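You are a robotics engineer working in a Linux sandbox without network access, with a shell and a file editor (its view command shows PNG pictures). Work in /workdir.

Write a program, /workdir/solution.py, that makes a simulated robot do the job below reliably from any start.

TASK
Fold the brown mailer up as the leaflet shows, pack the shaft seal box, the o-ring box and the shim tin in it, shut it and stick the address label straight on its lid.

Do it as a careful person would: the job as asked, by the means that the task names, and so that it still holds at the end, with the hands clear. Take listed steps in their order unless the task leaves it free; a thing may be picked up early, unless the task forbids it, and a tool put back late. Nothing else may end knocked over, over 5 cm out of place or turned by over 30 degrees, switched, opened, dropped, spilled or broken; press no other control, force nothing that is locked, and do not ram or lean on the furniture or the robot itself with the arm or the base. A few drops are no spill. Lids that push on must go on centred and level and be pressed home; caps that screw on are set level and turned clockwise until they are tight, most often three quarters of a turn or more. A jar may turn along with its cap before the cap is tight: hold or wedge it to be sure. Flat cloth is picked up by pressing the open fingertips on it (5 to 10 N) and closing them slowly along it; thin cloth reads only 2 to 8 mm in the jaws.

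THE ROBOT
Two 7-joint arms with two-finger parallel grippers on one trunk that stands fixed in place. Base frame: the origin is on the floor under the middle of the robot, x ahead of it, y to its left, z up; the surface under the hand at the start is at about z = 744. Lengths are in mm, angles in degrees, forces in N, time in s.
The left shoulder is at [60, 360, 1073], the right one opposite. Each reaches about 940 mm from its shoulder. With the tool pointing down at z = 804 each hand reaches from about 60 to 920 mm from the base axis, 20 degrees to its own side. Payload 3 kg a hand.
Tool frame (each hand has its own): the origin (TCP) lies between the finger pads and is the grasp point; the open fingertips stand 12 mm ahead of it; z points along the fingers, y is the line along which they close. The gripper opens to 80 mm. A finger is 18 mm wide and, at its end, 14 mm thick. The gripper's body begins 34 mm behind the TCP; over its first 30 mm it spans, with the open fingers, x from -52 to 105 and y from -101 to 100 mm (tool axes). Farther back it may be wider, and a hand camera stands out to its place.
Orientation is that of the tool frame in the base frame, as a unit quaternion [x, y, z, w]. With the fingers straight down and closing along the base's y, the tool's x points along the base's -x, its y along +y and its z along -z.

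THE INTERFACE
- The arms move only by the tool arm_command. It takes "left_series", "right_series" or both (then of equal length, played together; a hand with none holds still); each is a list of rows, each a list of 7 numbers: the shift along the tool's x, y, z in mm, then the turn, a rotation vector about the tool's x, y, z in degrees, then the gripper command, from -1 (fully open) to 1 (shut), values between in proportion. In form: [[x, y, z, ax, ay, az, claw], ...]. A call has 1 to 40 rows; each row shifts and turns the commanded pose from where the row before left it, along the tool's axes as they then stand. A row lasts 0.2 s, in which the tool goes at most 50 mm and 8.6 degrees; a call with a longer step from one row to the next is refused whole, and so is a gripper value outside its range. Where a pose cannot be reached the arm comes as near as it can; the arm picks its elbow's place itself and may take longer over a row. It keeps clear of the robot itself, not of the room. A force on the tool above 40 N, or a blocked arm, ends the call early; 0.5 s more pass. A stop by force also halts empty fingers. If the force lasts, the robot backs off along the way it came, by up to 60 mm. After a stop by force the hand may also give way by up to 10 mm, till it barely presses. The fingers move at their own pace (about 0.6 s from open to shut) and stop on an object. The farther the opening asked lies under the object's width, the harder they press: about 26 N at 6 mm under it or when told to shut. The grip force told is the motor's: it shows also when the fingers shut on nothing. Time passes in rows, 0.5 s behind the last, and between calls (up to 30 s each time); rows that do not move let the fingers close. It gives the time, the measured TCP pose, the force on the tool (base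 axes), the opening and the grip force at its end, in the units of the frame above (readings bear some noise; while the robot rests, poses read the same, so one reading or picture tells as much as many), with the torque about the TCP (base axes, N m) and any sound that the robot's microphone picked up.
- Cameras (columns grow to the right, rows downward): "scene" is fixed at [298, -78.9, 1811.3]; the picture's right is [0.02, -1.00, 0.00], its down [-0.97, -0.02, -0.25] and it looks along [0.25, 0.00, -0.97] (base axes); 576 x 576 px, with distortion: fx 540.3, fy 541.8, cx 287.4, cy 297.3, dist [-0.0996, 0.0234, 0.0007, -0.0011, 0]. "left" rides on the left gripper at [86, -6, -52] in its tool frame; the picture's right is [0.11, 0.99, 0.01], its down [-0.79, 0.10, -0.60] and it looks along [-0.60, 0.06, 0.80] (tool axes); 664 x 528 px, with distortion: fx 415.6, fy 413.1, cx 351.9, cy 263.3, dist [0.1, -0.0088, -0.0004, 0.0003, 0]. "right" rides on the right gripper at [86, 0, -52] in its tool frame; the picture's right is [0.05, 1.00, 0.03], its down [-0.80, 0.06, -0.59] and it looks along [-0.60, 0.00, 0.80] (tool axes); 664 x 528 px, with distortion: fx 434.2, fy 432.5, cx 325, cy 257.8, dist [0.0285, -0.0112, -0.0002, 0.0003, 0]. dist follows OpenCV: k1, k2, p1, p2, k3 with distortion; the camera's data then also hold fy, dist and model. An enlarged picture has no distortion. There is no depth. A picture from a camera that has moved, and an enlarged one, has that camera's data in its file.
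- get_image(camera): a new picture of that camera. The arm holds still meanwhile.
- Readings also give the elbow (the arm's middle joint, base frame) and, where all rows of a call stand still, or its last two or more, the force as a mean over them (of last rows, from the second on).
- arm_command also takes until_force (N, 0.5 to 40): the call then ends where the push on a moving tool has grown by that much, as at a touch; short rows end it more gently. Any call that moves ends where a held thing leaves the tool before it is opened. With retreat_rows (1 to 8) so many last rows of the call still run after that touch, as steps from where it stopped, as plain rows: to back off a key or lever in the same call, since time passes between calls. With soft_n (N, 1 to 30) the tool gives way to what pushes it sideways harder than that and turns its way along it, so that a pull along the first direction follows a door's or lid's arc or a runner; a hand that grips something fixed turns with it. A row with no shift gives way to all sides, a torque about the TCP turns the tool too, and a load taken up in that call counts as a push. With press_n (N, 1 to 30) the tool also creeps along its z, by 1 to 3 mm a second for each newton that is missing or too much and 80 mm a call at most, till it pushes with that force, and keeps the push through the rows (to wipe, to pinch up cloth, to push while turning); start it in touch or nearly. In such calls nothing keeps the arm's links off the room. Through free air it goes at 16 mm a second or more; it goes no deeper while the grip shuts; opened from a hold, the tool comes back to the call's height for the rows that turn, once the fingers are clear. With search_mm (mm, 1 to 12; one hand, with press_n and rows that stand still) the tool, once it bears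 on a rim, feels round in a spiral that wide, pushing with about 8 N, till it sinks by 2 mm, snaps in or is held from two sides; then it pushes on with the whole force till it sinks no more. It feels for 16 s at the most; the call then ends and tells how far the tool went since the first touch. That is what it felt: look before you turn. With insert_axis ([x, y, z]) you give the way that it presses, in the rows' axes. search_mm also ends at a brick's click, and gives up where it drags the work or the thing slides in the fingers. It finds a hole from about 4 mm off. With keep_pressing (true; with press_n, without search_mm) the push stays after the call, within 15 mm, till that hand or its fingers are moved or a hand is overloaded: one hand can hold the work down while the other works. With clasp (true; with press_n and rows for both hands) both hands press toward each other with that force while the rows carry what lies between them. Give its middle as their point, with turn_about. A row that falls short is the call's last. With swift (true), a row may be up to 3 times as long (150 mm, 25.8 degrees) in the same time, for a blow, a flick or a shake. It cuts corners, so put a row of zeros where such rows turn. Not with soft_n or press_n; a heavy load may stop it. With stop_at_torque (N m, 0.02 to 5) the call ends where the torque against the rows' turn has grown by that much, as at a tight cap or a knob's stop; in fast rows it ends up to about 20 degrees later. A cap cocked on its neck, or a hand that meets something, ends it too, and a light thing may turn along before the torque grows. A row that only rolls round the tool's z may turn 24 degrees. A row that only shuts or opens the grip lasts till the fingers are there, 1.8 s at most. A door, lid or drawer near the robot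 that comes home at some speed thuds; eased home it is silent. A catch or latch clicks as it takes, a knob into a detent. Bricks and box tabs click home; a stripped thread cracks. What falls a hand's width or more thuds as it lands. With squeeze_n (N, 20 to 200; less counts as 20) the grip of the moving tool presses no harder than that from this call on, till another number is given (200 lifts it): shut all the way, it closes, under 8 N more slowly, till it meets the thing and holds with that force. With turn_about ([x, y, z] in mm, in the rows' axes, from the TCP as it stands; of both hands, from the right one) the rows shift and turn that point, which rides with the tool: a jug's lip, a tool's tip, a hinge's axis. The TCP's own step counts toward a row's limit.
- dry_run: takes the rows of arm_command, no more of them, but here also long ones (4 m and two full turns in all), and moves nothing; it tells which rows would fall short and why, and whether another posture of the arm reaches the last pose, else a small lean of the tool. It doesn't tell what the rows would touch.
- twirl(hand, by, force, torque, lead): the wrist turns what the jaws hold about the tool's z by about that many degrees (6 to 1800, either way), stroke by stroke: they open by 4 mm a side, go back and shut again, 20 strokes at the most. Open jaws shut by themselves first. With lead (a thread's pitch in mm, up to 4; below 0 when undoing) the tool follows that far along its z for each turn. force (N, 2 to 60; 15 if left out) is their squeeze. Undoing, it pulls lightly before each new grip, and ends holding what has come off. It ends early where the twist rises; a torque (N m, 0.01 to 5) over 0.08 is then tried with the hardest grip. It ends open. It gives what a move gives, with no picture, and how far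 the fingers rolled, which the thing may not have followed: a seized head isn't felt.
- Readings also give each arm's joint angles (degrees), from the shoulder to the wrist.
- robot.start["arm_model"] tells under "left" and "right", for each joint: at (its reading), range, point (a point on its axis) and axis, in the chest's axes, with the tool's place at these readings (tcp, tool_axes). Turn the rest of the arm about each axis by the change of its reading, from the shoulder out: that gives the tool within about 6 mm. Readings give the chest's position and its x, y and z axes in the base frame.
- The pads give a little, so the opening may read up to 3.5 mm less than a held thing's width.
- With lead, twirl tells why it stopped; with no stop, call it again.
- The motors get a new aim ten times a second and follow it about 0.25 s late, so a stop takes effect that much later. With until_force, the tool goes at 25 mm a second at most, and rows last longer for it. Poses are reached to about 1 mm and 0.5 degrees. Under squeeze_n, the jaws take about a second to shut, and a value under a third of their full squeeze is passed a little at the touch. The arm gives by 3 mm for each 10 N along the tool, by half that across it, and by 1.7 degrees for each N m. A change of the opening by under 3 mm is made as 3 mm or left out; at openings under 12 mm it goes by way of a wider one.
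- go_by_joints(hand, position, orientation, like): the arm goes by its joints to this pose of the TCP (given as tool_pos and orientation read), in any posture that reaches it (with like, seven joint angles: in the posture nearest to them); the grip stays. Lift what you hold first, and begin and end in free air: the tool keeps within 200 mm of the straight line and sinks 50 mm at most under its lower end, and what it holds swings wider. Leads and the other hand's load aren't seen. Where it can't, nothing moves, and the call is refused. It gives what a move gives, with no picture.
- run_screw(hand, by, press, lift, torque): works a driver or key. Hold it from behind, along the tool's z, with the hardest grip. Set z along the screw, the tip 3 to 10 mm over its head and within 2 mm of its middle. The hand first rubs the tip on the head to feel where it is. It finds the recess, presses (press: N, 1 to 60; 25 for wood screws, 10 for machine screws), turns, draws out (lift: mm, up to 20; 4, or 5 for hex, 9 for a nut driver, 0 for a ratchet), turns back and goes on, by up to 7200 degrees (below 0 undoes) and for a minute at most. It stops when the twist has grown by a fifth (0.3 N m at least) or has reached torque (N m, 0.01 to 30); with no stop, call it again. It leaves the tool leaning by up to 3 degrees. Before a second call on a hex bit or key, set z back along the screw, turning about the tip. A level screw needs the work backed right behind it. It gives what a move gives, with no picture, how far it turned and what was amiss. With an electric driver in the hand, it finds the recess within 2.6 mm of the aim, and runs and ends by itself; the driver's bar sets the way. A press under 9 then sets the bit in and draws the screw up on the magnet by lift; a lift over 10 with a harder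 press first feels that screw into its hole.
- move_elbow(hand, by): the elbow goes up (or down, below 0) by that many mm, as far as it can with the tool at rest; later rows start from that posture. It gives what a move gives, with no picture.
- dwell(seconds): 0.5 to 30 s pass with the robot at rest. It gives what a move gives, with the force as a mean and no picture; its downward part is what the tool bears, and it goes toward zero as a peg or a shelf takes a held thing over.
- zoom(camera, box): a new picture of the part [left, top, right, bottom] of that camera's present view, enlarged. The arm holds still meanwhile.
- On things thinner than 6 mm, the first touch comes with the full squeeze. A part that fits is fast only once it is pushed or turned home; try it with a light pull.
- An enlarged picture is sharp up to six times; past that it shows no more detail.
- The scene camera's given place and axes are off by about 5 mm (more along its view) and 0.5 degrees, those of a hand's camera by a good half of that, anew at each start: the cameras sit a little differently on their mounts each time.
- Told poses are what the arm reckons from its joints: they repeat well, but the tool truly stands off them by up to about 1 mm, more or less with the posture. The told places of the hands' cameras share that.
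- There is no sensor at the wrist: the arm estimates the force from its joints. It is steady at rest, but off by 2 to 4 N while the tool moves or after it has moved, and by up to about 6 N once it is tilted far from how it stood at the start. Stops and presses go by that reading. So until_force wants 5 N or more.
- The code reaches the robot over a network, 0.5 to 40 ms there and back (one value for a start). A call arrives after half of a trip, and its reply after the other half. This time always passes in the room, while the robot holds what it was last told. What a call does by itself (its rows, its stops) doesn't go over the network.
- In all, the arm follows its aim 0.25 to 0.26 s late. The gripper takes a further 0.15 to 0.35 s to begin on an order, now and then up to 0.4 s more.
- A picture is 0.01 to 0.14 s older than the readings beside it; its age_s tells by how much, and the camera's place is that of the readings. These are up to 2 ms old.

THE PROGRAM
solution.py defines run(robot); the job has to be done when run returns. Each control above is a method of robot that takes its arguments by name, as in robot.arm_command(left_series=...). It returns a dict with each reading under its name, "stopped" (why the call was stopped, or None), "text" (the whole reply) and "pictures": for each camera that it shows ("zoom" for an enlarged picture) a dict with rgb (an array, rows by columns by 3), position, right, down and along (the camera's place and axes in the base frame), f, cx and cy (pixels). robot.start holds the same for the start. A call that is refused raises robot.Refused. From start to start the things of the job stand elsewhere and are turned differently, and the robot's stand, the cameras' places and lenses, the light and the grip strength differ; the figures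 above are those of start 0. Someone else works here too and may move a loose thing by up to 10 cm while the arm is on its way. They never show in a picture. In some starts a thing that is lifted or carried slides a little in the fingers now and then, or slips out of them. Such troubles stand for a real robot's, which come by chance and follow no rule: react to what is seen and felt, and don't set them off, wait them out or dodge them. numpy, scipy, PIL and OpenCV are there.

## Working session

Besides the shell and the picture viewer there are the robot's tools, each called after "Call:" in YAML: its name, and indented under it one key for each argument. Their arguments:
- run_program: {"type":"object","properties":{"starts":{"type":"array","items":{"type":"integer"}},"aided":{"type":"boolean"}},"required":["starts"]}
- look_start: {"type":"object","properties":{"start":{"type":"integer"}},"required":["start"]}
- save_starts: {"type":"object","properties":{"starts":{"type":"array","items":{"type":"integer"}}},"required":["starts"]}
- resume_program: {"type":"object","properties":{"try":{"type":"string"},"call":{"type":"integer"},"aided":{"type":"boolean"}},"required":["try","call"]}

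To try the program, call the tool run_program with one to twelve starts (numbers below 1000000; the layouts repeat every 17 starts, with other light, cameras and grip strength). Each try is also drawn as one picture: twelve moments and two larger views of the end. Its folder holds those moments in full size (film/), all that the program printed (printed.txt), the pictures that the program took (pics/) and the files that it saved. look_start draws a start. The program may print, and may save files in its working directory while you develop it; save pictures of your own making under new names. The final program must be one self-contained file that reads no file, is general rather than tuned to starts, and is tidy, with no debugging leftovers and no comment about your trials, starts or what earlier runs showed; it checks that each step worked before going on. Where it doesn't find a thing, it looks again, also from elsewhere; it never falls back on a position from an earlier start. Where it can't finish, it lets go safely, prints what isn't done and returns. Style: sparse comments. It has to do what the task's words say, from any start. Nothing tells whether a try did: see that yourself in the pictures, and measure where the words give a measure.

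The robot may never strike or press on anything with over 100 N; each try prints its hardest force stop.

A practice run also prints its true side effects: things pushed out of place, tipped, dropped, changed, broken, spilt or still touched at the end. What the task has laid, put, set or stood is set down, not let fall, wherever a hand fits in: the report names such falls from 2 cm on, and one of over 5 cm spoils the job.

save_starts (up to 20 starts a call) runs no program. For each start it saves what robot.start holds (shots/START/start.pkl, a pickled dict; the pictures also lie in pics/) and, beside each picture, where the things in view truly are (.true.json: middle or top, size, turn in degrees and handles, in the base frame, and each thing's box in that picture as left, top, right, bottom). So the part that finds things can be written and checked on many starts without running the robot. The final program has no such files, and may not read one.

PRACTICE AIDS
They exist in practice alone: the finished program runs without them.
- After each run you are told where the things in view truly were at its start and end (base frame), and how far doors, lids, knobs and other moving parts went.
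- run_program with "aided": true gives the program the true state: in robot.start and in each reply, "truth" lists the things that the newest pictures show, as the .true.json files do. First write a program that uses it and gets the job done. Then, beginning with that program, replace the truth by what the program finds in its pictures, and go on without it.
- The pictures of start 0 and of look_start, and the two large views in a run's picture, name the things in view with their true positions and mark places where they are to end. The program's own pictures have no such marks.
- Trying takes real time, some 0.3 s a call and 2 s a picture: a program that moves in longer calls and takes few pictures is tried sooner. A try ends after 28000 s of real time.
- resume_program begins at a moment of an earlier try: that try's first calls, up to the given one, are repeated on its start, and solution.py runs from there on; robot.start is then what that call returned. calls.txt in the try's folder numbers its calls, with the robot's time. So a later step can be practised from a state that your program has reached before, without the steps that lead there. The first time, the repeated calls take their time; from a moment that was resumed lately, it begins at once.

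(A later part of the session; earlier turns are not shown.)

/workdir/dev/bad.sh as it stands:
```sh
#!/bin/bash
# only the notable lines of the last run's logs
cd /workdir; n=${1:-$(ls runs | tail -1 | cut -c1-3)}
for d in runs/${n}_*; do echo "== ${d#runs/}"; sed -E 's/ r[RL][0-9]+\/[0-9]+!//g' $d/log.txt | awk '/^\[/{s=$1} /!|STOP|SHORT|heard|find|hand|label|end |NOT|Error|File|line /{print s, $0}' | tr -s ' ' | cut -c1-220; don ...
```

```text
truly, at the end (base frame, mm): brown mailer middle [530.0, 10.0, 744.0], turned -106.0 degrees; address label middle [524.0, -9.0, 806.0], turned -106.0 degrees; label feeder middle [622.0, -275.0, 780.0], turned -96.0 degrees; brown mailer left wall top middle [555.0, 97.0, 807.0], turned to 80.4 degrees (shut 90.0, open 0.0); brown mailer right wall top middle [506.0, -76.0, 807.0], turned to 79.6 degrees (shut 90.0, open 0.0); brown mailer left outer wall middle [556.0, 100.0, 776.0], turned to 89.6 degrees (shut 90.0, open 0.0); brown mailer left lid wing middle [554.0, 89.0, 781.0], turned to 89.1 degrees (shut 90.0, open 0.0); brown mailer left inner wall middle [554.0, 93.0, 777.0], turned to 98.9 degrees (shut 90.0, open 0.0); brown mailer right outer wall middle [505.0, -80.0, 776.0], turned to 89.7 degrees (shut 90.0, open 0.0); brown mailer right lid wing middle [509.0, -68.0, 781.0], turned to 92.9 degrees (shut 90.0, open 0.0); brown mailer right inner wall middle [507.0, -73.0, 777.0], turned to 99.6 degrees (shut 90.0, open 0.0); brown mailer lid middle [531.0, 10.0, 804.0], turned to 91.3 degrees (shut 90.0, open 0.0); brown mailer front wall middle [473.0, 27.0, 775.0], turned to 89.4 degrees (shut 90.0, open 0.0); brown mailer tuck flap middle [476.0, 26.0, 774.0], turned to 88.3 degrees (shut 90.0, open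 0.0); brown mailer back wall middle [587.0, -6.0, 775.0], turned to 91.0 degrees (shut 90.0, open 0.0)
truly, parts that move: brown mailer right lid wing turns from 90 (shut) to 0 (open) degrees: 0 at the start, 0 to 157.2 on the way, 92.9 at the end; brown mailer tuck flap turns from 90 (shut) to 0 (open) degrees: -0 at the start, -0.3 to 132.9 on the way, 88.3 at the end; brown mailer lid turns from 90 (shut) to 0 (open) degrees: -0 at the start, -117 to 91.5 on the way, 91.3 at the end; brown mailer left inner wall turns from 90 (shut) to 0 (open) degrees: 0 at the start, 0 to 109.1 on the way, 98.9 at the end; brown mailer right back ear turns from 90 (shut) to 0 (open) degrees: 0 at the start, -30.8 to 150.2 on the way, 89.5 at the end; brown mailer back wall turns from 90 (shut) to 0 (open) degrees: -0 at the start, -0 to 148.9 on the way, 91 at the end; brown mailer left wall top turns from 90 (shut) to 0 (open) degrees: 0 at the start, -0.2 to 99.1 on the way, 80.4 at the end; brown mailer left lid wing turns from 90 (shut) to 0 (open) degrees: 0 at the start, -0.1 to 153.5 on the way, 89.1 at the end

start 142: the program ran to its end; ended at 939 s after 628 calls; force stops 0; side effects: none; picture: runs/095_start142/film.png
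truly, at the start (base frame, mm): brown mailer middle [525.0, -54.0, 751.0], turned -77.0 degrees; shaft seal box middle [713.0, 213.0, 759.0], turned -62.0 degrees; brown mailer inside top [529.0, -53.0, 753.0], turned -77.0 degrees; o-ring box middle [592.0, 296.0, 758.0], turned 131.0 degrees; shim tin middle [374.0, 261.0, 758.0], turned -72.0 degrees; address label middle [678.0, -276.0, 825.0], turned -94.0 degrees; brown mailer right front ear middle [465.0, -187.0, 751.0], turned to -0.0 degrees (shut 90.0, open 0.0); brown mailer right outer wall middle [554.0, -175.0, 751.0], turned to -0.0 degrees (shut 90.0, open 0.0); brown mailer right wall top middle [562.0, -209.0, 751.0], turned to 0.0 degrees (shut 90.0, open 0.0); brown mailer right inner wall middle [570.0, -243.0, 751.0], turned to 0.0 degrees (shut 90.0, open 0.0); brown mailer front wall middle [437.0, -74.0, 751.0], turned to 0.0 degrees (shut 90.0, open 0.0); brown mailer right back ear middle [639.0, -147.0, 751.0], turned to 0.0 degrees (shut 90.0, open 0.0); brown mailer left inner wall middle [481.0, 135.0, 751.0], turned to 0.0 degrees (shut 90.0, open 0.0); brown mailer back wall middle [614.0, -33.0, 751.0], turned to -0.0 degrees (shut 90.0, open 0.0); brown mailer left wall top middle [489.0, 102.0, 751.0], turned to 0.0 degrees (shut 90.0, open 0.0); label feeder middle [718.0, -279.0, 787.0], turned -94.0 degrees
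truly, at the end (base frame, mm): brown mailer middle [523.0, 40.0, 751.0], turned -106.0 degrees; address label middle [517.0, 23.0, 813.0], turned -106.0 degrees; brown mailer left wall top middle [548.0, 127.0, 815.0], turned to 81.4 degrees (shut 90.0, open 0.0); brown mailer right wall top middle [498.0, -47.0, 815.0], turned to 82.6 degrees (shut 90.0, open 0.0); brown mailer left front ear middle [516.0, 136.0, 782.0], turned to 89.5 degrees (shut 90.0, open 0.0); brown mailer left outer wall middle [549.0, 130.0, 783.0], turned to 89.6 degrees (shut 90.0, open 0.0); brown mailer left lid wing middle [546.0, 119.0, 788.0], turned to 89.1 degrees (shut 90.0, open 0.0); brown mailer left inner wall middle [547.0, 123.0, 784.0], turned to 97.9 degrees (shut 90.0, open 0.0); brown mailer right outer wall middle [497.0, -50.0, 783.0], turned to 89.6 degrees (shut 90.0, open 0.0); label feeder middle [718.0, -279.0, 787.0], turned -94.0 degrees; brown mailer right lid wing middle [501.0, -39.0, 788.0], turned to 89.6 degrees (shut 90.0, open 0.0); brown mailer right inner wall middle [499.0, -43.0, 784.0], turned to 96.7 degrees (shut 90.0, open 0.0); brown mailer lid middle [523.0, 40.0, 812.0], turned to 91.2 degrees (shut 90.0, open 0.0); brown mailer front wall middle [466.0, 56.0, 782.0], turned to 89.3 degrees (shut 90.0, open 0.0); brown mailer tuck flap middle [469.0, 56.0, 781.0], turned to 88.4 degrees (shut 90.0, open 0.0); brown mailer back wall middle [579.0, 24.0, 783.0], turned to 91.1 degrees (shut 90.0, open 0.0)
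truly, parts that move: brown mailer right front ear turns from 90 (shut) to 0 (open) degrees: -0 at the start, -0 to 151.3 on the way, 89.5 at the end; brown mailer right outer wall turns from 90 (shut) to 0 (open) degrees: -0 at the start, -0.1 to 90.4 on the way, 89.6 at the end; brown mailer right wall top turns from 90 (shut) to 0 (open) degrees: 0 at the start, -0.1 to 97.5 on the way, 82.6 at the end; brown mailer right inner wall turns from 90 (shut) to 0 (open) degrees: 0 at the start, -0.1 to 109.2 on the way, 96.7 at the end; brown mailer front wall turns from 90 (shut) to 0 (open) degrees: 0 at the start, 0 to 127.5 on the way, 89.3 at the end; brown mailer right back ear turns from 90 (shut) to 0 (open) degrees: 0 at the start, -34 to 150.9 on the way, 89.5 at the end; brown mailer left inner wall turns from 90 (shut) to 0 (open) degrees: 0 at the start, 0 to 109.9 on the way, 97.9 at the end; brown mailer back wall turns from 90 (shut) to 0 (open) degrees: -0 at the start, -0 to 149.7 on the way, 91.1 at the end

start 145: the program ran to its end; ended at 957 s after 631 calls; force stops 0; side effects: none; picture: runs/095_start145/film.png
truly, at the start (base frame, mm): brown mailer middle [428.0, 21.0, 747.0], turned -133.0 degrees; shaft seal box middle [662.0, 98.0, 755.0], turned -39.0 degrees; brown mailer inside top [431.0, 19.0, 749.0], turned -133.0 degrees; o-ring box middle [685.0, 197.0, 754.0], turned 125.0 degrees; shim tin middle [495.0, 338.0, 754.0], turned -146.0 degrees; address label middle [561.0, -312.0, 821.0], turned -131.0 degrees; brown mailer right lid wing middle [489.0, -178.0, 747.0], turned to 0.0 degrees (shut 90.0, open 0.0); brown mailer lid middle [560.0, -100.0, 747.0], turned to -0.0 degrees (shut 90.0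, open 0.0); brown mailer left front ear middle [441.0, 167.0, 747.0], turned to -0.0 degrees (shut 90.0, open 0.0); brown mailer tuck flap middle [623.0, -158.0, 747.0], turned to -0.0 degrees (shut 90.0, open 0.0); brown mailer left wall top middle [536.0, 139.0, 747.0], turned to 0.0 degrees (shut 90.0, open 0.0); brown mailer left inner wall middle [559.0, 164.0, 747.0], turned to 0.0 degrees (shut 90.0, open 0.0); brown mailer left outer wall middle [513.0, 113.0, 747.0], turned to -0.0 degrees (shut 90.0, open 0.0); label feeder middle [592.0, -338.0, 783.0], turned -131.0 degrees; brown mailer back wall middle [495.0, -40.0, 747.0], turned to -0.0 degrees (shut 90.0, open 0.0); brown mailer right back ear middle [415.0, -124.0, 747.0], turned to 0.0 degrees (shut 90.0, open 0.0)
truly, at the end (base frame, mm): brown mailer middle [528.0, 38.0, 747.0], turned -105.0 degrees; address label middle [524.0, 21.0, 810.0], turned -105.0 degrees; label feeder middle [592.0, -338.0, 783.0], turned -131.0 degrees; brown mailer left wall top middle [551.0, 125.0, 811.0], turned to 81.9 degrees (shut 90.0, open 0.0); brown mailer right wall top middle [504.0, -49.0, 811.0], turned to 80.9 degrees (shut 90.0, open 0.0); brown mailer left outer wall middle [552.0, 129.0, 779.0], turned to 89.6 degrees (shut 90.0, open 0.0); brown mailer left lid wing middle [550.0, 117.0, 784.0], turned to 91.5 degrees (shut 90.0, open 0.0); brown mailer left inner wall middle [550.0, 122.0, 780.0], turned to 97.4 degrees (shut 90.0, open 0.0); brown mailer right outer wall middle [503.0, -52.0, 779.0], turned to 89.6 degrees (shut 90.0, open 0.0); brown mailer right lid wing middle [507.0, -41.0, 784.0], turned to 89.1 degrees (shut 90.0, open 0.0); brown mailer right inner wall middle [505.0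, -45.0, 780.0], turned to 98.4 degrees (shut 90.0, open 0.0); brown mailer lid middle [528.0, 38.0, 808.0], turned to 91.1 degrees (shut 90.0, open 0.0); brown mailer front wall middle [470.0, 54.0, 778.0], turned to 89.2 degrees (shut 90.0, open 0.0); brown mailer tuck flap middle [473.0, 53.0, 777.0], turned to 88.5 degrees (shut 90.0, open 0.0); brown mailer back wall middle [584.0, 23.0, 779.0], turned to 91.2 degrees (shut 90.0, open 0.0); mailer leaflet middle [870.0, -139.0, 878.0], turned -103.0 degrees
truly, parts that move: brown mailer right lid wing turns from 90 (shut) to 0 (open) degrees: 0 at the start, 0 to 150.4 on the way, 89.1 at the end; brown mailer lid turns from 90 (shut) to 0 (open) degrees: -0 at the start, -116.7 to 91.5 on the way, 91.1 at the end; brown mailer left front ear turns from 90 (shut) to 0 (open) degrees: -0 at the start, -0.1 to 152.2 on the way, 89.5 at the end; brown mailer tuck flap turns from 90 (shut) to 0 (open) degrees: -0 at the start, -1.3 to 133.2 on the way, 88.5 at the end; brown mailer left wall top turns from 90 (shut) to 0 (open) degrees: 0 at the start, -0.2 to 98.9 on the way, 81.9 at the end; brown mailer left inner wall turns from 90 (shut) to 0 (open) degrees: 0 at the start, 0 to 109.2 on the way, 97.4 at the end; brown mailer left outer wall turns from 90 (shut) to 0 (open) degrees: -0 at the start, -0 to 90.4 on the way, 89.6 at the end; brown mailer back wall turns from 90 (shut) to 0 (open) degrees: -0 at the start, -0 to 149.4 on the way, 91.2 at the end

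start 148: the program ran to its end; ended at 338 s after 228 calls; force stops 0; side effects: none; picture: runs/095_start148/film.png
truly, at the start (base frame, mm): brown mailer middle [430.0, -71.0, 734.0], turned -106.0 degrees; shaft seal box middle [740.0, 35.0, 741.0], turned 50.0 degrees; brown mailer inside top [434.0, -72.0, 735.0], turned -106.0 degrees; o-ring box middle [686.0, 101.0, 741.0], turned -1.0 degrees; shim tin middle [547.0, 313.0, 741.0], turned -61.0 degrees; address label middle [523.0, -415.0, 807.0], turned -83.0 degrees; brown mailer right lid wing middle [575.0, -221.0, 734.0], turned to 0.0 degrees (shut 90.0, open 0.0); brown mailer right back ear middle [485.0, -207.0, 734.0], turned to 0.0 degrees (shut 90.0, open 0.0); label feeder middle [563.0, -410.0, 770.0], turned -83.0 degrees; brown mailer lid middle [603.0, -119.0, 734.0], turned to -0.0 degrees (shut 90.0, open 0.0); brown mailer back wall middle [517.0, -95.0, 734.0], turned to -0.0 degrees (shut 90.0, open 0.0); brown mailer tuck flap middle [685.0, -142.0, 734.0], turned to -0.0 degrees (shut 90.0, open 0.0); brown mailer left inner wall middle [483.0, 116.0, 734.0], turned to 0.0 degrees (shut 90.0, open 0.0); brown mailer right outer wall middle [396.0, -191.0, 734.0], turned to -0.0 degrees (shut 90.0, open 0.0); brown mailer right wall top middle [387.0, -225.0, 734.0], turned to 0.0 degrees (shut 90.0, open 0.0); brown mailer right inner wall middle [378.0, -258.0, 734.0], turned to 0.0 degrees (shut 90.0, open 0.0)
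truly, at the end (base frame, mm): brown mailer middle [430.0, -70.0, 734.0], turned -106.0 degrees; shaft seal box middle [740.0, 35.0, 741.0], turned 50.0 degrees; brown mailer inside top [434.0, -71.0, 735.0], turned -106.0 degrees; o-ring box middle [686.0, 101.0, 741.0], turned -1.0 degrees; shim tin middle [547.0, 313.0, 741.0], turned -61.0 degrees; address label middle [523.0, -415.0, 807.0], turned -83.0 degrees; label feeder middle [563.0, -410.0, 770.0], turned -83.0 degrees; brown mailer left inner wall middle [482.0, 117.0, 734.0], turned to -0.0 degrees (shut 90.0, open 0.0); brown mailer left wall top middle [473.0, 84.0, 734.0], turned to -0.0 degrees (shut 90.0, open 0.0); brown mailer right inner wall middle [378.0, -257.0, 734.0], turned to -0.0 degrees (shut 90.0, open 0.0); brown mailer left outer wall middle [464.0, 50.0, 734.0], turned to 0.0 degrees (shut 90.0, open 0.0); brown mailer right wall top middle [387.0, -224.0, 734.0], turned to -0.0 degrees (shut 90.0, open 0.0); brown mailer right back ear middle [485.0, -206.0, 734.0], turned to 0.0 degrees (shut 90.0, open 0.0); brown mailer left front ear middle [376.0, 66.0, 734.0], turned to 0.0 degrees (shut 90.0, open 0.0); brown mailer right lid wing middle [575.0, -220.0, 734.0], turned to 0.0 degrees (shut 90.0, open 0.0); brown mailer right outer wall middle [396.0, -191.0, 734.0], turned to 0.0 degrees (shut 90.0, open 0.0)
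truly, parts that move: brown mailer right lid wing turns from 90 (shut) to 0 (open) degrees: 0 at the start, 0 to 0 on the way, 0 at the end; brown mailer right back ear turns from 90 (shut) to 0 (open) degrees: 0 at the start, 0 to 0 on the way, 0 at the end; brown mailer lid turns from 90 (shut) to 0 (open) degrees: -0 at the start, -0 to -0 on the way, 0 at the end; brown mailer back wall turns from 90 (shut) to 0 (open) degrees: -0 at the start, -0 to -0 on the way, -0 at the end; brown mailer tuck flap turns from 90 (shut) to 0 (open) degrees: -0 at the start, -0 to -0 on the way, -0 at the end; brown mailer left inner wall turns from 90 (shut) to 0 (open) degrees: 0 at the start, 0 to 0 on the way, -0 at the end; brown mailer right outer wall turns from 90 (shut) to 0 (open) degrees: -0 at the start, -0 to -0 on the way, 0 at the end; brown mailer right wall top turns from 90 (shut) to 0 (open) degrees: 0 at the start, 0 to 0 on the way, -0 at the end

start 150: the program ran to its end; ended at 922 s after 610 calls; force stops 0; side effects: none; picture: runs/095_start150/film.png
truly, at the start (base frame, mm): brown mailer middle [509.0, -57.0, 746.0], turned -81.0 degrees; shaft seal box middle [648.0, 323.0, 754.0], turned 12.0 degrees; brown mailer inside top [512.0, -56.0, 747.0], turned -81.0 degrees; o-ring box middle [796.0, 110.0, 752.0], turned 170.0 degrees; shim tin middle [636.0, 228.0, 753.0], turned 161.0 degrees; address label middle [618.0, -300.0, 819.0], turned -106.0 degrees; label feeder middle [656.0, -311.0, 782.0], turned -106.0 degrees; brown mailer right back ear middle [615.0, -158.0, 746.0], turned to 0.0 degrees (shut 90.0, open 0.0); brown mailer left inner wall middle [478.0, 135.0, 746.0], turned to 0.0 degrees (shut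 90.0, open 0.0); brown mailer right lid wing middle [703.0, -133.0, 746.0], turned to 0.0 degrees (shut 90.0, open 0.0); brown mailer right wall top middle [533.0, -215.0, 746.0], turned to 0.0 degrees (shut 90.0, open 0.0); brown mailer right inner wall middle [539.0, -249.0, 746.0], turned to 0.0 degrees (shut 90.0, open 0.0); brown mailer left wall top middle [484.0, 101.0, 746.0], turned to 0.0 degrees (shut 90.0, open 0.0); brown mailer right outer wall middle [528.0, -180.0, 746.0], turned to -0.0 degrees (shut 90.0, open 0.0); brown mailer left back ear middle [579.0, 72.0, 746.0], turned to 0.0 degrees (shut 90.0, open 0.0); brown mailer left outer wall middle [489.0, 67.0, 746.0], turned to -0.0 degrees (shut 90.0, open 0.0)
truly, at the end (base frame, mm): brown mailer middle [530.0, 35.0, 746.0], turned -106.0 degrees; address label middle [524.0, 17.0, 808.0], turned -106.0 degrees; brown mailer left wall top middle [555.0, 121.0, 809.0], turned to 81.0 degrees (shut 90.0, open 0.0); label feeder middle [656.0, -311.0, 782.0], turned -106.0 degrees; brown mailer right wall top middle [505.0, -52.0, 809.0], turned to 80.7 degrees (shut 90.0, open 0.0); brown mailer left outer wall middle [556.0, 125.0, 778.0], turned to 89.6 degrees (shut 90.0, open 0.0); brown mailer left lid wing middle [553.0, 113.0, 783.0], turned to 89.7 degrees (shut 90.0, open 0.0); brown mailer left inner wall middle [554.0, 118.0, 779.0], turned to 98.2 degrees (shut 90.0, open 0.0); brown mailer right outer wall middle [504.0, -55.0, 778.0], turned to 89.6 degrees (shut 90.0, open 0.0); brown mailer right lid wing middle [508.0, -44.0, 783.0], turned to 90.7 degrees (shut 90.0, open 0.0); brown mailer right inner wall middle [506.0, -48.0, 779.0], turned to 98.5 degrees (shut 90.0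, open 0.0); brown mailer lid middle [530.0, 35.0, 806.0], turned to 91.1 degrees (shut 90.0, open 0.0); brown mailer front wall middle [473.0, 51.0, 777.0], turned to 89.2 degrees (shut 90.0, open 0.0); brown mailer tuck flap middle [476.0, 50.0, 776.0], turned to 88.5 degrees (shut 90.0, open 0.0); brown mailer back wall middle [586.0, 19.0, 777.0], turned to 91.2 degrees (shut 90.0, open 0.0)
truly, parts that move: brown mailer right back ear turns from 90 (shut) to 0 (open) degrees: 0 at the start, -33.2 to 151.6 on the way, 89.5 at the end; brown mailer left inner wall turns from 90 (shut) to 0 (open) degrees: 0 at the start, 0 to 109.7 on the way, 98.2 at the end; brown mailer right lid wing turns from 90 (shut) to 0 (open) degrees: 0 at the start, 0 to 155 on the way, 90.7 at the end; brown mailer right wall top turns from 90 (shut) to 0 (open) degrees: 0 at the start, -0.1 to 97.9 on the way, 80.7 at the end; brown mailer right inner wall turns from 90 (shut) to 0 (open) degrees: 0 at the start, -0.1 to 109.8 on the way, 98.5 at the end; brown mailer left wall top turns from 90 (shut) to 0 (open) degrees: 0 at the start, -0.2 to 99.4 on the way, 81 at the end; brown mailer right outer wall turns from 90 (shut) to 0 (open) degrees: -0 at the start, -0 to 90.4 on the way, 89.6 at the end; brown mailer left back ear turns from 90 (shut) to 0 (open) degrees: 0 at the start, -33.2 to 155.7 on the way, 89.5 at the end

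start 151: the program ran to its end; ended at 986 s after 644 calls; force stops 2, the hardest at 40 N; side effects: none; picture: runs/095_start151/film.png
truly, at the start (base frame, mm): brown mailer middle [474.0, 74.0, 745.0], turned -68.0 degrees; shaft seal box middle [616.0, 368.0, 752.0], turned 80.0 degrees; brown mailer inside top [478.0, 76.0, 746.0], turned -68.0 degrees; o-ring box middle [500.0, 524.0, 752.0], turned 4.0 degrees; shim tin middle [378.0, 438.0, 752.0], turned 157.0 degrees; address label middle [635.0, -177.0, 819.0], turned -94.0 degrees; brown mailer right outer wall middle [522.0, -41.0, 745.0], turned to -0.0 degrees (shut 90.0, open 0.0); brown mailer right back ear middle [601.0, 1.0, 745.0], turned to 0.0 degrees (shut 90.0, open 0.0); brown mailer right wall top middle [535.0, -73.0, 745.0], turned to 0.0 degrees (shut 90.0, open 0.0); brown mailer back wall middle [558.0, 109.0, 745.0], turned to -0.0 degrees (shut 90.0, open 0.0); brown mailer right front ear middle [436.0, -67.0, 745.0], turned to -0.0 degrees (shut 90.0, open 0.0); brown mailer right inner wall middle [548.0, -105.0, 745.0], turned to 0.0 degrees (shut 90.0, open 0.0); brown mailer front wall middle [391.0, 40.0, 745.0], turned to 0.0 degrees (shut 90.0, open 0.0); brown mailer right lid wing middle [681.0, 46.0, 745.0], turned to 0.0 degrees (shut 90.0, open 0.0); brown mailer lid middle [640.0, 143.0, 745.0], turned to -0.0 degrees (shut 90.0, open 0.0); brown mailer left inner wall middle [400.0, 254.0, 745.0], turned to 0.0 degrees (shut 90.0, open 0.0)
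truly, at the end (base frame, mm): brown mailer middle [497.0, 223.0, 745.0], turned -121.0 degrees; address label middle [486.0, 206.0, 807.0], turned -121.0 degrees; brown mailer left wall top middle [543.0, 301.0, 809.0], turned to 80.6 degrees (shut 90.0, open 0.0); brown mailer right wall top middle [451.0, 146.0, 809.0], turned to 81.6 degrees (shut 90.0, open 0.0); brown mailer left outer wall middle [545.0, 303.0, 777.0], turned to 89.6 degrees (shut 90.0, open 0.0); brown mailer left lid wing middle [540.0, 293.0, 782.0], turned to 91.1 degrees (shut 90.0, open 0.0); brown mailer left inner wall middle [541.0, 297.0, 778.0], turned to 98.7 degrees (shut 90.0, open 0.0); label feeder middle [676.0, -180.0, 781.0], turned -94.0 degrees; brown mailer right outer wall middle [449.0, 143.0, 777.0], turned to 89.6 degrees (shut 90.0, open 0.0); brown mailer right lid wing middle [456.0, 152.0, 782.0], turned to 89.1 degrees (shut 90.0, open 0.0); brown mailer right inner wall middle [453.0, 149.0, 778.0], turned to 97.6 degrees (shut 90.0, open 0.0); brown mailer lid middle [498.0, 223.0, 806.0], turned to 91.2 degrees (shut 90.0, open 0.0); brown mailer front wall middle [446.0, 254.0, 776.0], turned to 89.3 degrees (shut 90.0, open 0.0); brown mailer tuck flap middle [449.0, 252.0, 775.0], turned to 88.4 degrees (shut 90.0, open 0.0); brown mailer back wall middle [547.0, 193.0, 777.0], turned to 91.1 degrees (shut 90.0, open 0.0)
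truly, parts that move: brown mailer right outer wall turns from 90 (shut) to 0 (open) degrees: -0 at the start, -0 to 90.4 on the way, 89.6 at the end; brown mailer right back ear turns from 90 (shut) to 0 (open) degrees: 0 at the start, -32 to 152.1 on the way, 89.5 at the end; brown mailer right wall top turns from 90 (shut) to 0 (open) degrees: 0 at the start, -0.2 to 98.5 on the way, 81.6 at the end; brown mailer back wall turns from 90 (shut) to 0 (open) degrees: -0 at the start, -0.1 to 149.2 on the way, 91.1 at the end; brown mailer right front ear turns from 90 (shut) to 0 (open) degrees: -0 at the start, -0 to 147.6 on the way, 89.5 at the end; brown mailer right inner wall turns from 90 (shut) to 0 (open) degrees: 0 at the start, 0 to 104.9 on the way, 97.6 at the end; brown mailer front wall turns from 90 (shut) to 0 (open) degrees: 0 at the start, 0 to 127.6 on the way, 89.3 at the end; brown mailer right lid wing turns from 90 (shut) to 0 (open) degrees: 0 at the start, 0 to 149.1 on the way, 89.1 at the end

start 152: the program ran to its end; ended at 952 s after 629 calls; force stops 1, the hardest at 49 N; side effects: none; picture: runs/095_start152/film.png
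truly, at the start (base frame, mm): brown mailer middle [581.0, 110.0, 742.0], turned -67.0 degrees; shaft seal box middle [753.0, 467.0, 750.0], turned 95.0 degrees; brown mailer inside top [585.0, 112.0, 743.0], turned -67.0 degrees; o-ring box middle [635.0, 385.0, 748.0], turned 128.0 degrees; shim tin middle [528.0, 385.0, 749.0], turned -80.0 degrees; address label middle [738.0, -91.0, 815.0], turned -117.0 degrees; brown mailer right inner wall middle [656.0, -69.0, 742.0], turned to 0.0 degrees (shut 90.0, open 0.0); brown mailer right wall top middle [643.0, -38.0, 742.0], turned to 0.0 degrees (shut 90.0, open 0.0); label feeder middle [774.0, -109.0, 778.0], turned -117.0 degrees; brown mailer right outer wall middle [630.0, -5.0, 742.0], turned to -0.0 degrees (shut 90.0, open 0.0); brown mailer right front ear middle [544.0, -32.0, 742.0], turned to -0.0 degrees (shut 90.0, open 0.0); brown mailer right back ear middle [708.0, 37.0, 742.0], turned to 0.0 degrees (shut 90.0, open 0.0); brown mailer left inner wall middle [507.0, 289.0, 742.0], turned to 0.0 degrees (shut 90.0, open 0.0); brown mailer left wall top middle [520.0, 258.0, 742.0], turned to 0.0 degrees (shut 90.0, open 0.0); brown mailer front wall middle [498.0, 75.0, 742.0], turned to 0.0 degrees (shut 90.0, open 0.0); brown mailer left outer wall middle [533.0, 225.0, 742.0], turned to -0.0 degrees (shut 90.0, open 0.0)
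truly, at the end (base frame, mm): brown mailer middle [525.0, 188.0, 742.0], turned -122.0 degrees; address label middle [514.0, 172.0, 804.0], turned -122.0 degrees; brown mailer left wall top middle [573.0, 264.0, 805.0], turned to 84.8 degrees (shut 90.0, open 0.0); brown mailer right wall top middle [478.0, 111.0, 805.0], turned to 80.5 degrees (shut 90.0, open 0.0); brown mailer left lid wing middle [569.0, 257.0, 779.0], turned to 89.5 degrees (shut 90.0, open 0.0); brown mailer left outer wall middle [575.0, 267.0, 773.0], turned to 89.6 degrees (shut 90.0, open 0.0); brown mailer left inner wall middle [571.0, 261.0, 774.0], turned to 94.5 degrees (shut 90.0, open 0.0); brown mailer right outer wall middle [476.0, 108.0, 773.0], turned to 89.6 degrees (shut 90.0, open 0.0); brown mailer lid middle [525.0, 187.0, 802.0], turned to 91.1 degrees (shut 90.0, open 0.0); brown mailer front wall middle [475.0, 219.0, 773.0], turned to 89.2 degrees (shut 90.0, open 0.0); brown mailer right lid wing middle [482.0, 118.0, 779.0], turned to 90.5 degrees (shut 90.0, open 0.0); brown mailer tuck flap middle [477.0, 217.0, 772.0], turned to 88.5 degrees (shut 90.0, open 0.0); brown mailer right inner wall middle [480.0, 114.0, 775.0], turned to 98.7 degrees (shut 90.0, open 0.0); label feeder middle [774.0, -109.0, 778.0], turned -117.0 degrees; brown mailer back wall middle [575.0, 157.0, 773.0], turned to 91.2 degrees (shut 90.0, open 0.0)
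truly, parts that move: brown mailer right inner wall turns from 90 (shut) to 0 (open) degrees: 0 at the start, 0 to 105 on the way, 98.7 at the end; brown mailer right wall top turns from 90 (shut) to 0 (open) degrees: 0 at the start, -0.2 to 98.9 on the way, 80.5 at the end; brown mailer right outer wall turns from 90 (shut) to 0 (open) degrees: -0 at the start, -0.1 to 90.4 on the way, 89.6 at the end; brown mailer right front ear turns from 90 (shut) to 0 (open) degrees: -0 at the start, -0 to 152.4 on the way, 89.5 at the end; brown mailer right back ear turns from 90 (shut) to 0 (open) degrees: 0 at the start, -37.2 to 152.8 on the way, 89.5 at the end; brown mailer left inner wall turns from 90 (shut) to 0 (open) degrees: 0 at the start, -0.1 to 108.9 on the way, 94.5 at the end; brown mailer left wall top turns from 90 (shut) to 0 (open) degrees: 0 at the start, 0 to 98.6 on the way, 84.8 at the end; brown mailer front wall turns from 90 (shut) to 0 (open) degrees: 0 at the start, 0 to 127.5 on the way, 89.2 at the end
```

```bash
cd /workdir; dev/bad.sh 095 | cut -c1-220
```

```text
== 095_start136
[4] #335 STOP row 8 (left hand): the held thing left the tool
[9] #459 !! the shaft seal box is not gripped
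[9] #476 heard thud
[9] #476 STOP row 1 (left hand): the held thing left the tool
[9] #481 find shaft seal box False 
[9] #484 !! the shaft seal box is not in the mailer
[12] #598 in hand [ 3.1 2.4 0.4 -0.1 -42. ] 0.97 87 1 0
[13] label [ 18.7 -0.6 -179.6] [19.9 -0.5 0. ]
[13] end #643 t959 cpu 58 real 1637
== 095_start137
[0] #58 find o-ring box False 
[0] #67 find o-ring box False 
[0] #70 find o-ring box False 
[1] #92 !! there is no way to slide the blank
[1] #97 !! there is no way to slide the blank
[1] #102 !! there is no way to slide the blank
[1] NOT DONE
[1] end #104 t150 cpu 18 real 150
== 095_start138
[2] #127 STOP row 8 (right hand): 40 N 
[4] #320 look 0.97,0.97 F86/90! B89/90 L-12/-13 T5 feL76/84! beL85
[4] #331 look 0.97 F85/90! feL76/86! sL48
[12] #596 in hand [ 0.2 7.1 0.5 -0.6 -41.5] 0.95 86 -1 25
[13] label [ 18.3 -0.6 -179.1] [18.9 -0.3 1. ]
[13] end #640 t951 cpu 57 real 1657
== 095_start139
[0] #53 find o-ring box True err (2,3,-1,0) size (-3,-4,-1)
[0] #53 find shaft seal box True err (2,1,-0,-4) size (-2,-1,-0)
[0] #53 find shim tin True err (-116,346,-1,0) size (-4,-4,-1)
[3] #341 look 0.78,0.78 B89/89 L5/5 T10/11 feR76/86! beR84/84
[3] #353 look 0.77 feR76/86! sR48/48
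[4] #419 look 0.76,0.75 B90/90 L-12/-14 T3 feL72/82! beL84/86
[4] #429 look 0.86 feL72/86! sL48
[8] #550 !! the o-ring box is not gripped
[8] #558 find o-ring box True err (0,1,-0,-0) size (-3,-2,-1)
[8] #578 look 0.90 ERR[ 1.9 -2. 0.3] t0 wL91/86!
[9] #599 look 0.90 ERR[ 1.4 -2.1 0.2] t0 moved(-1,4,-1) wL92/86!
[10] #605 find shim tin False 
[10] #612 find shim tin True err (-1,-5,-0,0) size (-4,-4,-1)
[10] #620 look 0.85 ERR[ 1.5 -0.3 0.2] t0 wL92/86!
[10] #629 look 0.98 ERR[ 1.4 -2.6 0.6] t0 moved(0,4,-0) wL92/86!
[11] #635 look 0.91 ERR[1.6 1.1 0.4] t0 moved(-0,-4,0) wL92/86!
[11] #643 look 0.97 ERR[ 2. 0.5 -0.7] t0 moved(-2,1,1) wL91/86!
[12] #697 in hand [ 1.8 4.7 0.5 -4.1 -41.2] 0.91 86 -1 0
[13] label [ 16.8 0.4 -179.2] [18.4 0.8 0. ]
[13] end #747 t1131 cpu 79 real 1960
== 095_start140
[2] #179 STOP row 8 (right hand): 40 N 
[3] #245 STOP row 12 (left hand): the held thing left the tool
[3] #250 look 0.03,0.04,0.05,0.41,0.51 ERR[ -0.8 0. 179.9] t0 moved(172,-119,149) F112/57! B77/91! L-2/5! beL-14/-19! wL1/24!
[3] #257 STOP row 10 (right hand): the arm was blocked (forearm on something outside)
[3] #257 !! an arm is blocked play go
[3] #259 look 0.03,0.05,0.03,0.06,0.51,0.51 ERR[ -0.5 -0.3 179.8] t0 moved(-44,33,13) B75 L-2/5! T1/0 feR112 beR-7/-19! wL1/24!
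[3] #265 STOP row 20 (left hand): 45 N 
[3] #266 STOP row 12 (left hand): 46 N 
[3] #267 STOP row 10 (left hand): 44 N 
[3] #268 STOP row 10 (left hand): 41 N 
[3] #268 !! an arm is blocked take carry play travel go
[3] #272 look 0.04,0.04,0.04,0.21,0.31 ERR[100.7 97.8 139.8] t2 L-2/4! wL1/24!
[3] #276 !! the mailer is not seen as expected
[3] #278 look 0.05,0.04,0.04,0.22,0.31 ERR[100.7 97.8 139.8] t2 L-2/4! wL1/24!
[3] #282 !! the mailer is not seen as expected
[3] #284 look 0.04,0.05,0.05,0.20,0.30 ERR[100.7 97.8 139.8] t2 L-2/4! wL1/24!
[3] #288 !! the mailer is not seen as expected
[3] NOT DONE
[3] end #290 t447 cpu 60 real 642
== 095_start141
[10] #500 !! the shim tin is not gripped
[10] #508 find shim tin False 
[12] #608 in hand [ -1. 2. 0.4 -0.2 -42.7] 0.84 86 -1 0
[13] label [ 19.7 -1. -179.9] [19.9 -0.5 0. ]
[13] end #656 t974 cpu 59 real 1696
== 095_start142
[12] #582 in hand [ 2.7 -0.1 0.1 -0.5 -43.9] 0.87 86 1 0
[13] label [ 17.6 -1.3 -179.4] [18. -1.1 0. ]
[13] end #628 t939 cpu 59 real 1665
== 095_start145
[0] #50 find o-ring box True err (-0,-1,0,0) size (-3,-4,1)
[4] #342 look 0.92 ERR[-2.2 -0.9 -0.3] t0 sR95/90! sL48
[8] #455 find o-ring box True err (-1,-0,0,-1) size (-3,-2,1)
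[12] #585 in hand [ 1.3 1. 0.3 -0.3 -42.5] 0.97 86 1 0
[13] label [ 16.2 0.2 -179.4] [17.5 0.5 0. ]
[13] end #631 t957 cpu 60 real 1716
== 095_start148
[0] #49 find o-ring box True err (6,-2,-0,-0) size (6,-1,-1)
[0] #49 find shaft seal box False 
[0] #56 find shaft seal box False 
[0] #59 find shaft seal box False 
[0] #64 find shaft seal box False 
[0] #68 find shaft seal box False 
[0] #74 find shaft seal box False 
[0] #76 !! the shaft seal box is not found
[0] #124 find o-ring box True err (5,-2,0,-0) size (6,-1,-1)
[0] #124 find shaft seal box False 
[0] #131 find shaft seal box False 
[0] #134 find shaft seal box False 
[0] #139 find shaft seal box False 
[0] #143 find shaft seal box False 
[0] #149 find shaft seal box False 
[0] #151 !! the shaft seal box is not found
[0] #199 find o-ring box True err (5,-2,-0,-0) size (5,-1,-1)
[0] #199 find shaft seal box False 
[0] #206 find shaft seal box False 
[0] #209 find shaft seal box False 
[0] #214 find shaft seal box False 
[0] #218 find shaft seal box False 
[0] #224 find shaft seal box False 
[0] #226 !! the shaft seal box is not found
[0] NOT DONE
[0] end #228 t338 cpu 33 real 332
== 095_start150
[8] #456 look 0.95 ERR[ 1.7 -1.3 0. ] t0 wL94/90!
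[9] #477 look 0.95 wL95/90!
[10] #498 look 0.95 wL95/90!
[12] #563 in hand [ 1.8 1.9 0.4 -0.7 -42. ] 0.99 86 1 0
[13] label [ 19.2 -1.2 -179.7] [19. -0.8 0. ]
[13] end #610 t922 cpu 54 real 1646
== 095_start151
[0] #46 find o-ring box True err (1,-0,0,0) size (-3,-3,0)
[1] #81 STOP row 4 (right hand): 40 N 
[2] #125 STOP row 13 (right hand): 40 N 
[12] #599 in hand [ -1.4 4.5 0.3 0.1 -42.5] 0.88 86 1 0
[13] label [ 20.2 -1.1 -179.8] [20.2 -0.7 0. ]
[13] end #644 t986 cpu 62 real 1744
== 095_start152
[0] #47 find shaft seal box True err (1,1,-1,-0) size (-3,-3,-1)
[1] #54 !! the shim tin is not gripped clear_for
[1] #106 STOP row 4 (right hand): 49 N 
[12] #583 in hand [ 0.4 3.8 0.4 -0.7 -41.6] 0.91 86 1 0
[13] label [ 18.8 -2.6 -179.8] [19.4 -0.8 0. ]
[13] end #629 t952 cpu 55 real 1677
```

```bash
cd /workdir && cat src/b_arms.py
```

```text
# ---------------------------------------------------------------- the arms

HAND_BALLS = np.array([(0, y, -56, 22) for y in np.linspace(-81, 81, 7)]
                      + [(0, y, -76, 29) for y in np.linspace(-72, 72, 5)]
                      + [(97, -5, -62, 22), (97, 5, -62, 22), (60, 0, -84, 14), (-38, 0, -64, 21), (0, 0, -135, 48)])
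FINGER_BALLS = np.array([(0, s * y, z, r) for s in (1, -1) for y, z, r in ((8, 3, 9), (10, -10, 11), (12, -25, 13))])


def hand_balls(tools, gap):
    balls = np.vstack([FINGER_BALLS + np.sign(FINGER_BALLS) * [0, gap / 2, 0, 0], HAND_BALLS])
    centres = balls[:, :3] @ tools[:, :3, :3].transpose(0, 2, 1) + tools[:, None, :3, 3]
    return np.dstack([centres, np.tile(balls[:, 3], (len(tools), 1))])


def clearance(balls, body):
    """For each set of balls (x, y, z, radius), its distance from a list of placed slabs."""
    least = np.full(len(balls), 999.0)
    for slab, T in body:
        least = np.minimum(least, (slab.distance(apply(inv(T), balls[..., :3])) - balls[..., 3]).min(1))
    return least


def apart(a, b):
    squares = ((a[..., :3] ** 2).sum(-1)[:, :, None] + (b[..., :3] ** 2).sum(-1)[:, None]
               - 2 * a[..., :3] @ b[..., :3].transpose(0, 2, 1))
    return (np.sqrt(squares.clip(0)) - a[:, :, None, 3] - b[:, None, :, 3]).min((1, 2))


class Chain:
    """One arm's kinematics, for many postures at once."""

    EASY = np.array([-18, 50, 57, 128, -65, 50, 10.0])
    PULL = np.array([0.05, 0.4, 0.4, 0.05, 0.3, 0.2, 0.03])
    ROOMY = np.array([16, 34, 16, 16, 16, 18, 16])

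    def __init__(self, start, name):
        model = start["arm_model"][name]
        chest = pose(start["chest position"], Rotation.from_matrix(np.transpose(start["chest axes"])).as_matrix())
        self.zero = np.array(model["at"])
        self.low, self.high = np.transpose(model["range"])
        self.least = np.maximum(self.low, [-180, 0, -180, 42, -180, 0, -165])  # shoulder, elbow and wrist flip over
        self.most = self.high - [0, 0, 0, 12, 0, 0, 0]  # the forearm nears the shoulder before the elbow's stop
        self.points, self.axes = apply(chest, model["point"]), unit(model["axis"]) @ chest[:3, :3].T
        self.tool = chest @ pose(model["tcp"], Rotation.from_matrix(np.transpose(model["tool_axes"])).as_matrix())
        self.shoulder = self.balls(self.EASY[None], 0)[:, len(HAND_BALLS) + len(FINGER_BALLS):][:, :3]

    def forward(self, q):
        turns = Rotation.from_rotvec(((q - self.zero)[..., None] * self.axes).reshape(-1, 3), degrees=True)
        turns = turns.as_matrix().reshape(-1, 7, 3, 3)
        T, points, axes = np.tile(np.eye(4), (len(q), 1, 1)), [], []
        for j in range(7):
            points.append(T[:, :3, :3] @ self.points[j] + T[:, :3, 3])
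            axes.append(T[:, :3, :3] @ self.axes[j])
            T[:, :3, :3] = T[:, :3, :3] @ turns[:, j]
            T[:, :3, 3] = points[j] - T[:, :3, :3] @ self.points[j]
        return T @ self.tool, np.stack(points, 1), np.stack(axes, 1)

    def solve(self, goals, q=None, rounds=45):
        """Joint angles for the poses, and by how much they miss. Many rounds also ease the posture."""
        goals = np.asarray(goals)
        q = np.tile(self.EASY if q is None else q, (len(goals), 1))
        for left in range(rounds, 0, -1):
            T, points, axes = self.forward(q)
            twist = Rotation.from_matrix(goals[:, :3, :3] @ T[:, :3, :3].transpose(0, 2, 1)).as_rotvec()
            error = np.c_[(goals[:, :3, 3] - T[:, :3, 3]) / 300, twist][..., None]
            Jt = np.dstack([np.cross(axes, T[:, None, :3, 3] - points) / 300, axes])
            J = Jt.transpose(0, 2, 1)
            ease = self.PULL * (self.EASY - q) + 4 * (q.clip(self.least + 22, self.high - 22) - q)
            ease = np.radians(ease)[..., None] * 0.2 * (left > 6)
            change = np.degrees(ease + Jt @ np.linalg.solve(J @ Jt + 1e-3 * np.eye(6), error - J @ ease))[..., 0]
            q = (q + change * 20 / np.abs(change).max(1, keepdims=True).clip(20)).clip(self.low, self.high)
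        return q, 300 * np.linalg.norm(error, axis=(1, 2))

    def follow(self, q, path):
        """Joint angles along the path, by how much they miss, and the rows at which the elbow has to swing."""
        angles, misses, pauses, limits = [], [], [], self.ROOMY
        for row, T in enumerate(path):
            (q,), (miss,) = self.solve([T], q, 3)
            cramped = self.margins(q) < limits
            if cramped.any():
                (eased,), (error,) = self.solve([T], q, 30)
                if (self.margins(eased) - self.margins(q))[cramped].max() > 3:
                    q, miss = eased, error
                    pauses.append(row)
                limits = np.minimum(self.ROOMY, self.margins(q) - 2)
            angles.append(q)
            misses.append(miss)
        return np.array(angles), np.array(misses), pauses

    def curve(self, q, a, b):
        """Poses between a, which is near the posture q, and b as the joints turn evenly."""
        ends = self.solve([a], q, 6)[0][0], self.solve([b], rounds=20)[0][0]
        return self.forward(np.linspace(*ends, 6)[1:-1])[0]

    def margins(self, q):
        return np.minimum(q - self.least, self.most - q) * [1, 1, 1, 2, 1, 1, 1]

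    def slack(self, q):
        return self.margins(q).min(-1)

    def balls(self, q, gap, tools=None):
        T, P, A = self.forward(q)
        T = T if tools is None else np.asarray(tools)
        z = T[:, :3, 2]
        forearm = A[:, 4] * np.sign((A[:, 4] * (P[:, 4] - P[:, 3])).sum(1, keepdims=True))
        links = ((P[:, 0] - 200 * Z, P[:, 0], 70, 3), (P[:, 1], P[:, 2], 66, 5), (P[:, 3], P[:, 3], 68, 1),
                 (P[:, 4] - 384 * forearm, P[:, 4], 60, 8), (P[:, 4] - 30 * A[:, 5], P[:, 4] + 30 * A[:, 5], 60, 2),
                 (T[:, :3, 3] - 242 * z, T[:, :3, 3] - 162 * z, 50, 3))
        arm = [np.dstack([np.linspace(a, b, n, axis=1), np.full((len(q), n), r)]) for a, b, r, n in links]
        return np.concatenate([hand_balls(T, gap)] + arm, 1)


class Arms:
    """Moves the hands along poses, clear of each other and of the hard things in `fixtures`."""

    def __init__(self, robot):
        self.robot, self.reading = robot, robot.start
        self.chain = {h: Chain(robot.start, h) for h in HANDS}
        self.aim = {h: self.at(h) for h in HANDS}
        self.gap = {h: min(self.width(h), 80) for h in HANDS}
        self.fixtures = {"stand": (block(330, 1000, -60, 0, 50), pose(self.chain["left"].points[0] * Z - 333 * Z))}
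        self.table = 760
        self.heard = ""

    def at(self, h):
        return pose(self.reading[h + "_tool_pos"], Rotation.from_quat(self.reading[h + "_orientation"]).as_matrix())

    def joints(self, h):
        return np.array(self.reading[h + "_joint angles"], float)

    def width(self, h):
        return self.reading[h + "_grip_width"]

    def balls(self, h):
        return self.chain[h].balls(self.joints(h)[None], self.width(h), [self.at(h)])

    def room(self, h, balls, body):
        return np.minimum(apart(balls, self.balls(OTHER[h])), clearance(balls, [*self.fixtures.values(), *body]))

    def sweep(self, paths):
        """Each arm's balls along the paths, and the room left at each step."""
        balls = {h: self.balls(h) for h in HANDS}
        for h, path in paths.items():
            balls[h] = self.chain[h].balls(self.chain[h].follow(self.joints(h), path)[0], self.gap[h], path)
        room = apart(*balls.values())
        for h in paths:
            room = np.minimum(room, clearance(balls[h], self.fixtures.values()))
        return balls, room

    def split(self, ways, mm, deg):
        """Cuts ways of equal length into rows, the hands keeping time."""
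        paths = {h: [self.aim[h]] for h in ways}
        count = len(next(iter(ways.values())))
        for i, (far, wide) in enumerate(zip(np.broadcast_to(mm, count), np.broadcast_to(deg, count))):
            steps = {h: np.concatenate(step(paths[h][-1], ways[h][i])) for h in ways}
            n = int(1 + max(max(np.linalg.norm(d[:3]) / far, np.linalg.norm(d[3:]) / wide) for d in steps.values()))
            for h, path in paths.items():
                path += [path[-1] @ nudge(steps[h] * (k + 1) / n) for k in range(n)]
        return {h: path[1:] for h, path in paths.items()}

    def move(self, ways, mm=45, deg=8, gap=None, rest=0, **options):
        if gap is not None:
            self.gap.update({h: float(np.clip(gap, 0, 80)) for h in ways})
        paths = self.split(ways, mm, deg)
        balls, room = self.sweep({h: [self.aim[h]] + path for h, path in paths.items()})
        if room.min() < min(-12, room[0] - 4):
            raise Trouble("an arm has no room to move")
        low = np.min([(balls[h][..., 2] - balls[h][..., 3]).min(1) for h in paths], 0) - self.table
        tight = (np.minimum(room[1:], room[:-1]) < 35) | (low[1:] < 12)
        paths = self.split(paths, np.where(tight, 16, 49), np.where(tight, 4.1, 8.5))
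        paths = {h: path + path[-1:] * rest for h, path in paths.items()}
        intended, stops = dict(self.aim), 0
        while any(paths.values()):
            count = min([self.prepare(h, path[:40]) for h, path in paths.items()])
            done = self.play({h: path[:count] for h, path in paths.items()}, options)
            intended.update({h: path[done - 1] for h, path in paths.items() if h in ways})
            paths = {h: path[done:] for h, path in paths.items()}
            if self.reading["stopped"]:
                stops += 1
                require(stops < 4 and not re.search("other arm|outside", self.reading["stopped"]), "an arm is blocked")
                if stops > 1 and "robot's body" in self.reading["stopped"]:
                    raise OutOfReach("an arm is too near the robot's body")
                # A stop slackens both hands: creep back to where they were, then go on.
                count = 1 + len(next(iter(paths.values())))
                pace = np.where(np.arange(count) < 3, 2.5, 49)
                paths = self.split({h: [T] + paths[h] if h in ways else [T] * count for h, T in intended.items()},
                                   pace, pace.clip(0, 8.5))

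    def prepare(self, h, path):
        """Gets the elbow ready for the path and tells how many of its rows the arm can then follow."""
        _, misses, pauses = self.chain[h].follow(self.joints(h), path)
        if 0 in pauses:
            self.swing_elbow(h, path[0])
        if misses[0] > 25:
            raise OutOfReach("a pose is out of reach")
        return min([row for row in [*pauses, *np.flatnonzero(misses > 25)] if row] + [len(path)])

    def play(self, paths, options):
        """Sends one call and tells how many of its rows are done."""
        def off(h, T):
            return np.abs(np.concatenate(step(self.at(h), T))).max()

        series = {}
        for h, path in paths.items():
            series[h + "_series"] = [np.r_[np.concatenate(step(A, B)), 1 - self.gap[h] / 40].tolist()
                                     for A, B in zip([self.aim[h]] + path, path)]
        self.note(self.robot.arm_command(**series, **options))
        if self.reading["stopped"]:
            row = re.search(r"row (\d+)", self.reading["stopped"])
            return min(max(1, int(row[1]) - 1), len(path)) if row else len(path)
        short = [h for h in paths if h + " hand out of reach" in self.reading["text"]]
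        self.aim.update({h: self.at(h) if h in short else path[-1] for h, path in paths.items()})
        if any(off(h, paths[h][-1]) > 8 for h in short):
            raise OutOfReach("a pose was out of reach")
        return len(path)

    def note(self, reading):
        self.reading = reading
        self.heard += reading.get("heard") or ""
        if reading["stopped"]:
            self.aim = {h: self.at(h) for h in HANDS}

    def go(self, h, way=None, **how):
        way = self.aim[h] if way is None else way
        self.move({h: np.reshape(way, (-1, 4, 4))}, **how)

    def feel(self, tools):
        """Presses the fingertips on a surface that they should just touch, and tells how much higher it is."""
        self.move({h: [up(T, 10)] for h, T in tools.items()}, mm=30)
        self.move({h: [up(T, -5)] for h, T in tools.items()}, mm=1.5, rest=2)
        return {h: self.at(h)[2, 3] - T[2, 3] for h, T in tools.items()}

    def choose(self, h, ways, gap, body):
        """The first way that is in reach and clear of the body, else the least bad."""
        faults = []
        for way in ways:
            path = [self.aim[h]] + self.split({h: way}, 25, 8)[h]
            q, miss, _ = self.chain[h].follow(self.joints(h), path)
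            room = self.room(h, self.chain[h].balls(q, gap, path), body)
            count = 4 * np.arange(len(room))
            wanted = np.minimum(25, np.minimum(room[0] + count, room[-1] + count[::-1]) - 5)
            slack = self.chain[h].slack(q)
            lacks = (wanted - room).max() / 4, (miss.max() - 5) / 3, min(8, slack[0]) - slack.min()
            faults.append(np.linalg.norm(np.clip(lacks, 0, None)))
            if faults[-1] == 0:
                break
        return ways[int(np.argmin(faults))]

    def swing_elbow(self, h, T):
        """Moves the elbow up or down to where it is best for the nearby pose T."""
        chain = self.chain[h]
        postures = np.vstack([chain.solve([T], self.joints(h), rounds)[0] for rounds in (4, 8, 45)])
        start, first, end = chain.forward(postures)[1][:, 3, 2]
        worthwhile = np.abs(postures[2] - postures[0]).max() > min(chain.slack(postures[0]) - 12, 14)
        if worthwhile and (first - start) * (end - start) > 0:
            with suppress(self.robot.Refused):
                self.note(self.robot.move_elbow(hand=h, by=float(end - start)))

    def unwind(self, h, T, body, stretch=0):
        """Goes by the joints to the easiest posture at the pose T, if that is a change and safe; tells if it did."""
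        chain, now = self.chain[h], self.joints(h)
        (easy,), (miss,) = chain.solve([T])
        if miss > 2 or chain.slack(easy) < 4 or np.abs(easy - now).max() < 25:
            return False
        # An elbow that is stretched on the way keeps the hand high.
        postures = np.array([q - stretch * np.eye(7)[3] for q in (now, easy) if stretch] + [easy])
        balls = chain.balls(np.vstack(np.linspace([now, *postures[:-1]], postures, 15, axis=1)), self.gap[h])
        room = self.room(h, balls, body).clip(max=(balls[..., 2] - balls[..., 3]).min(1) - self.table)
        if room.min() < (0 if stretch else min(20, room[0] - 2)):
            return False
        for q, tool in zip(postures, [*chain.forward(postures)[0][:-1], T]):
            try:
                self.note(self.robot.go_by_joints(hand=h, position=tool[:3, 3].tolist(), like=q.tolist(),
                                                  orientation=Rotation.from_matrix(tool[:3, :3]).as_quat().tolist()))
            except self.robot.Refused:
                return False
            require(not self.reading["stopped"], "an arm was stopped")
            self.aim[h] = tool
        return True

    def strain(self, tools, gaps):
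        """How awkward each set of hand poses is (0 is easy, 20 is hardly possible), and the arms' balls."""
        cost, balls = 0, {}
        for h, poses in tools.items():
            q, miss = self.chain[h].solve(poses, rounds=30)
            balls[h] = self.chain[h].balls(q, gaps[h], poses)
            cost += ((20 - self.chain[h].slack(q)).clip(0) / 3) ** 2 + 10 * (miss - 1).clip(0, 10)
            room = clearance(balls[h], self.fixtures.values())
            cost += ((30 - room).clip(0) / 6) ** 2 + 4 * (4 - room).clip(0)
            cost += ((75 - apart(balls[h], self.chain[OTHER[h]].shoulder)).clip(0) / 6) ** 2
        if len(balls) > 1:
            cost += ((20 - apart(*balls.values())).clip(0) / 6) ** 2
        return cost, np.concatenate(list(balls.values()), 1)
```

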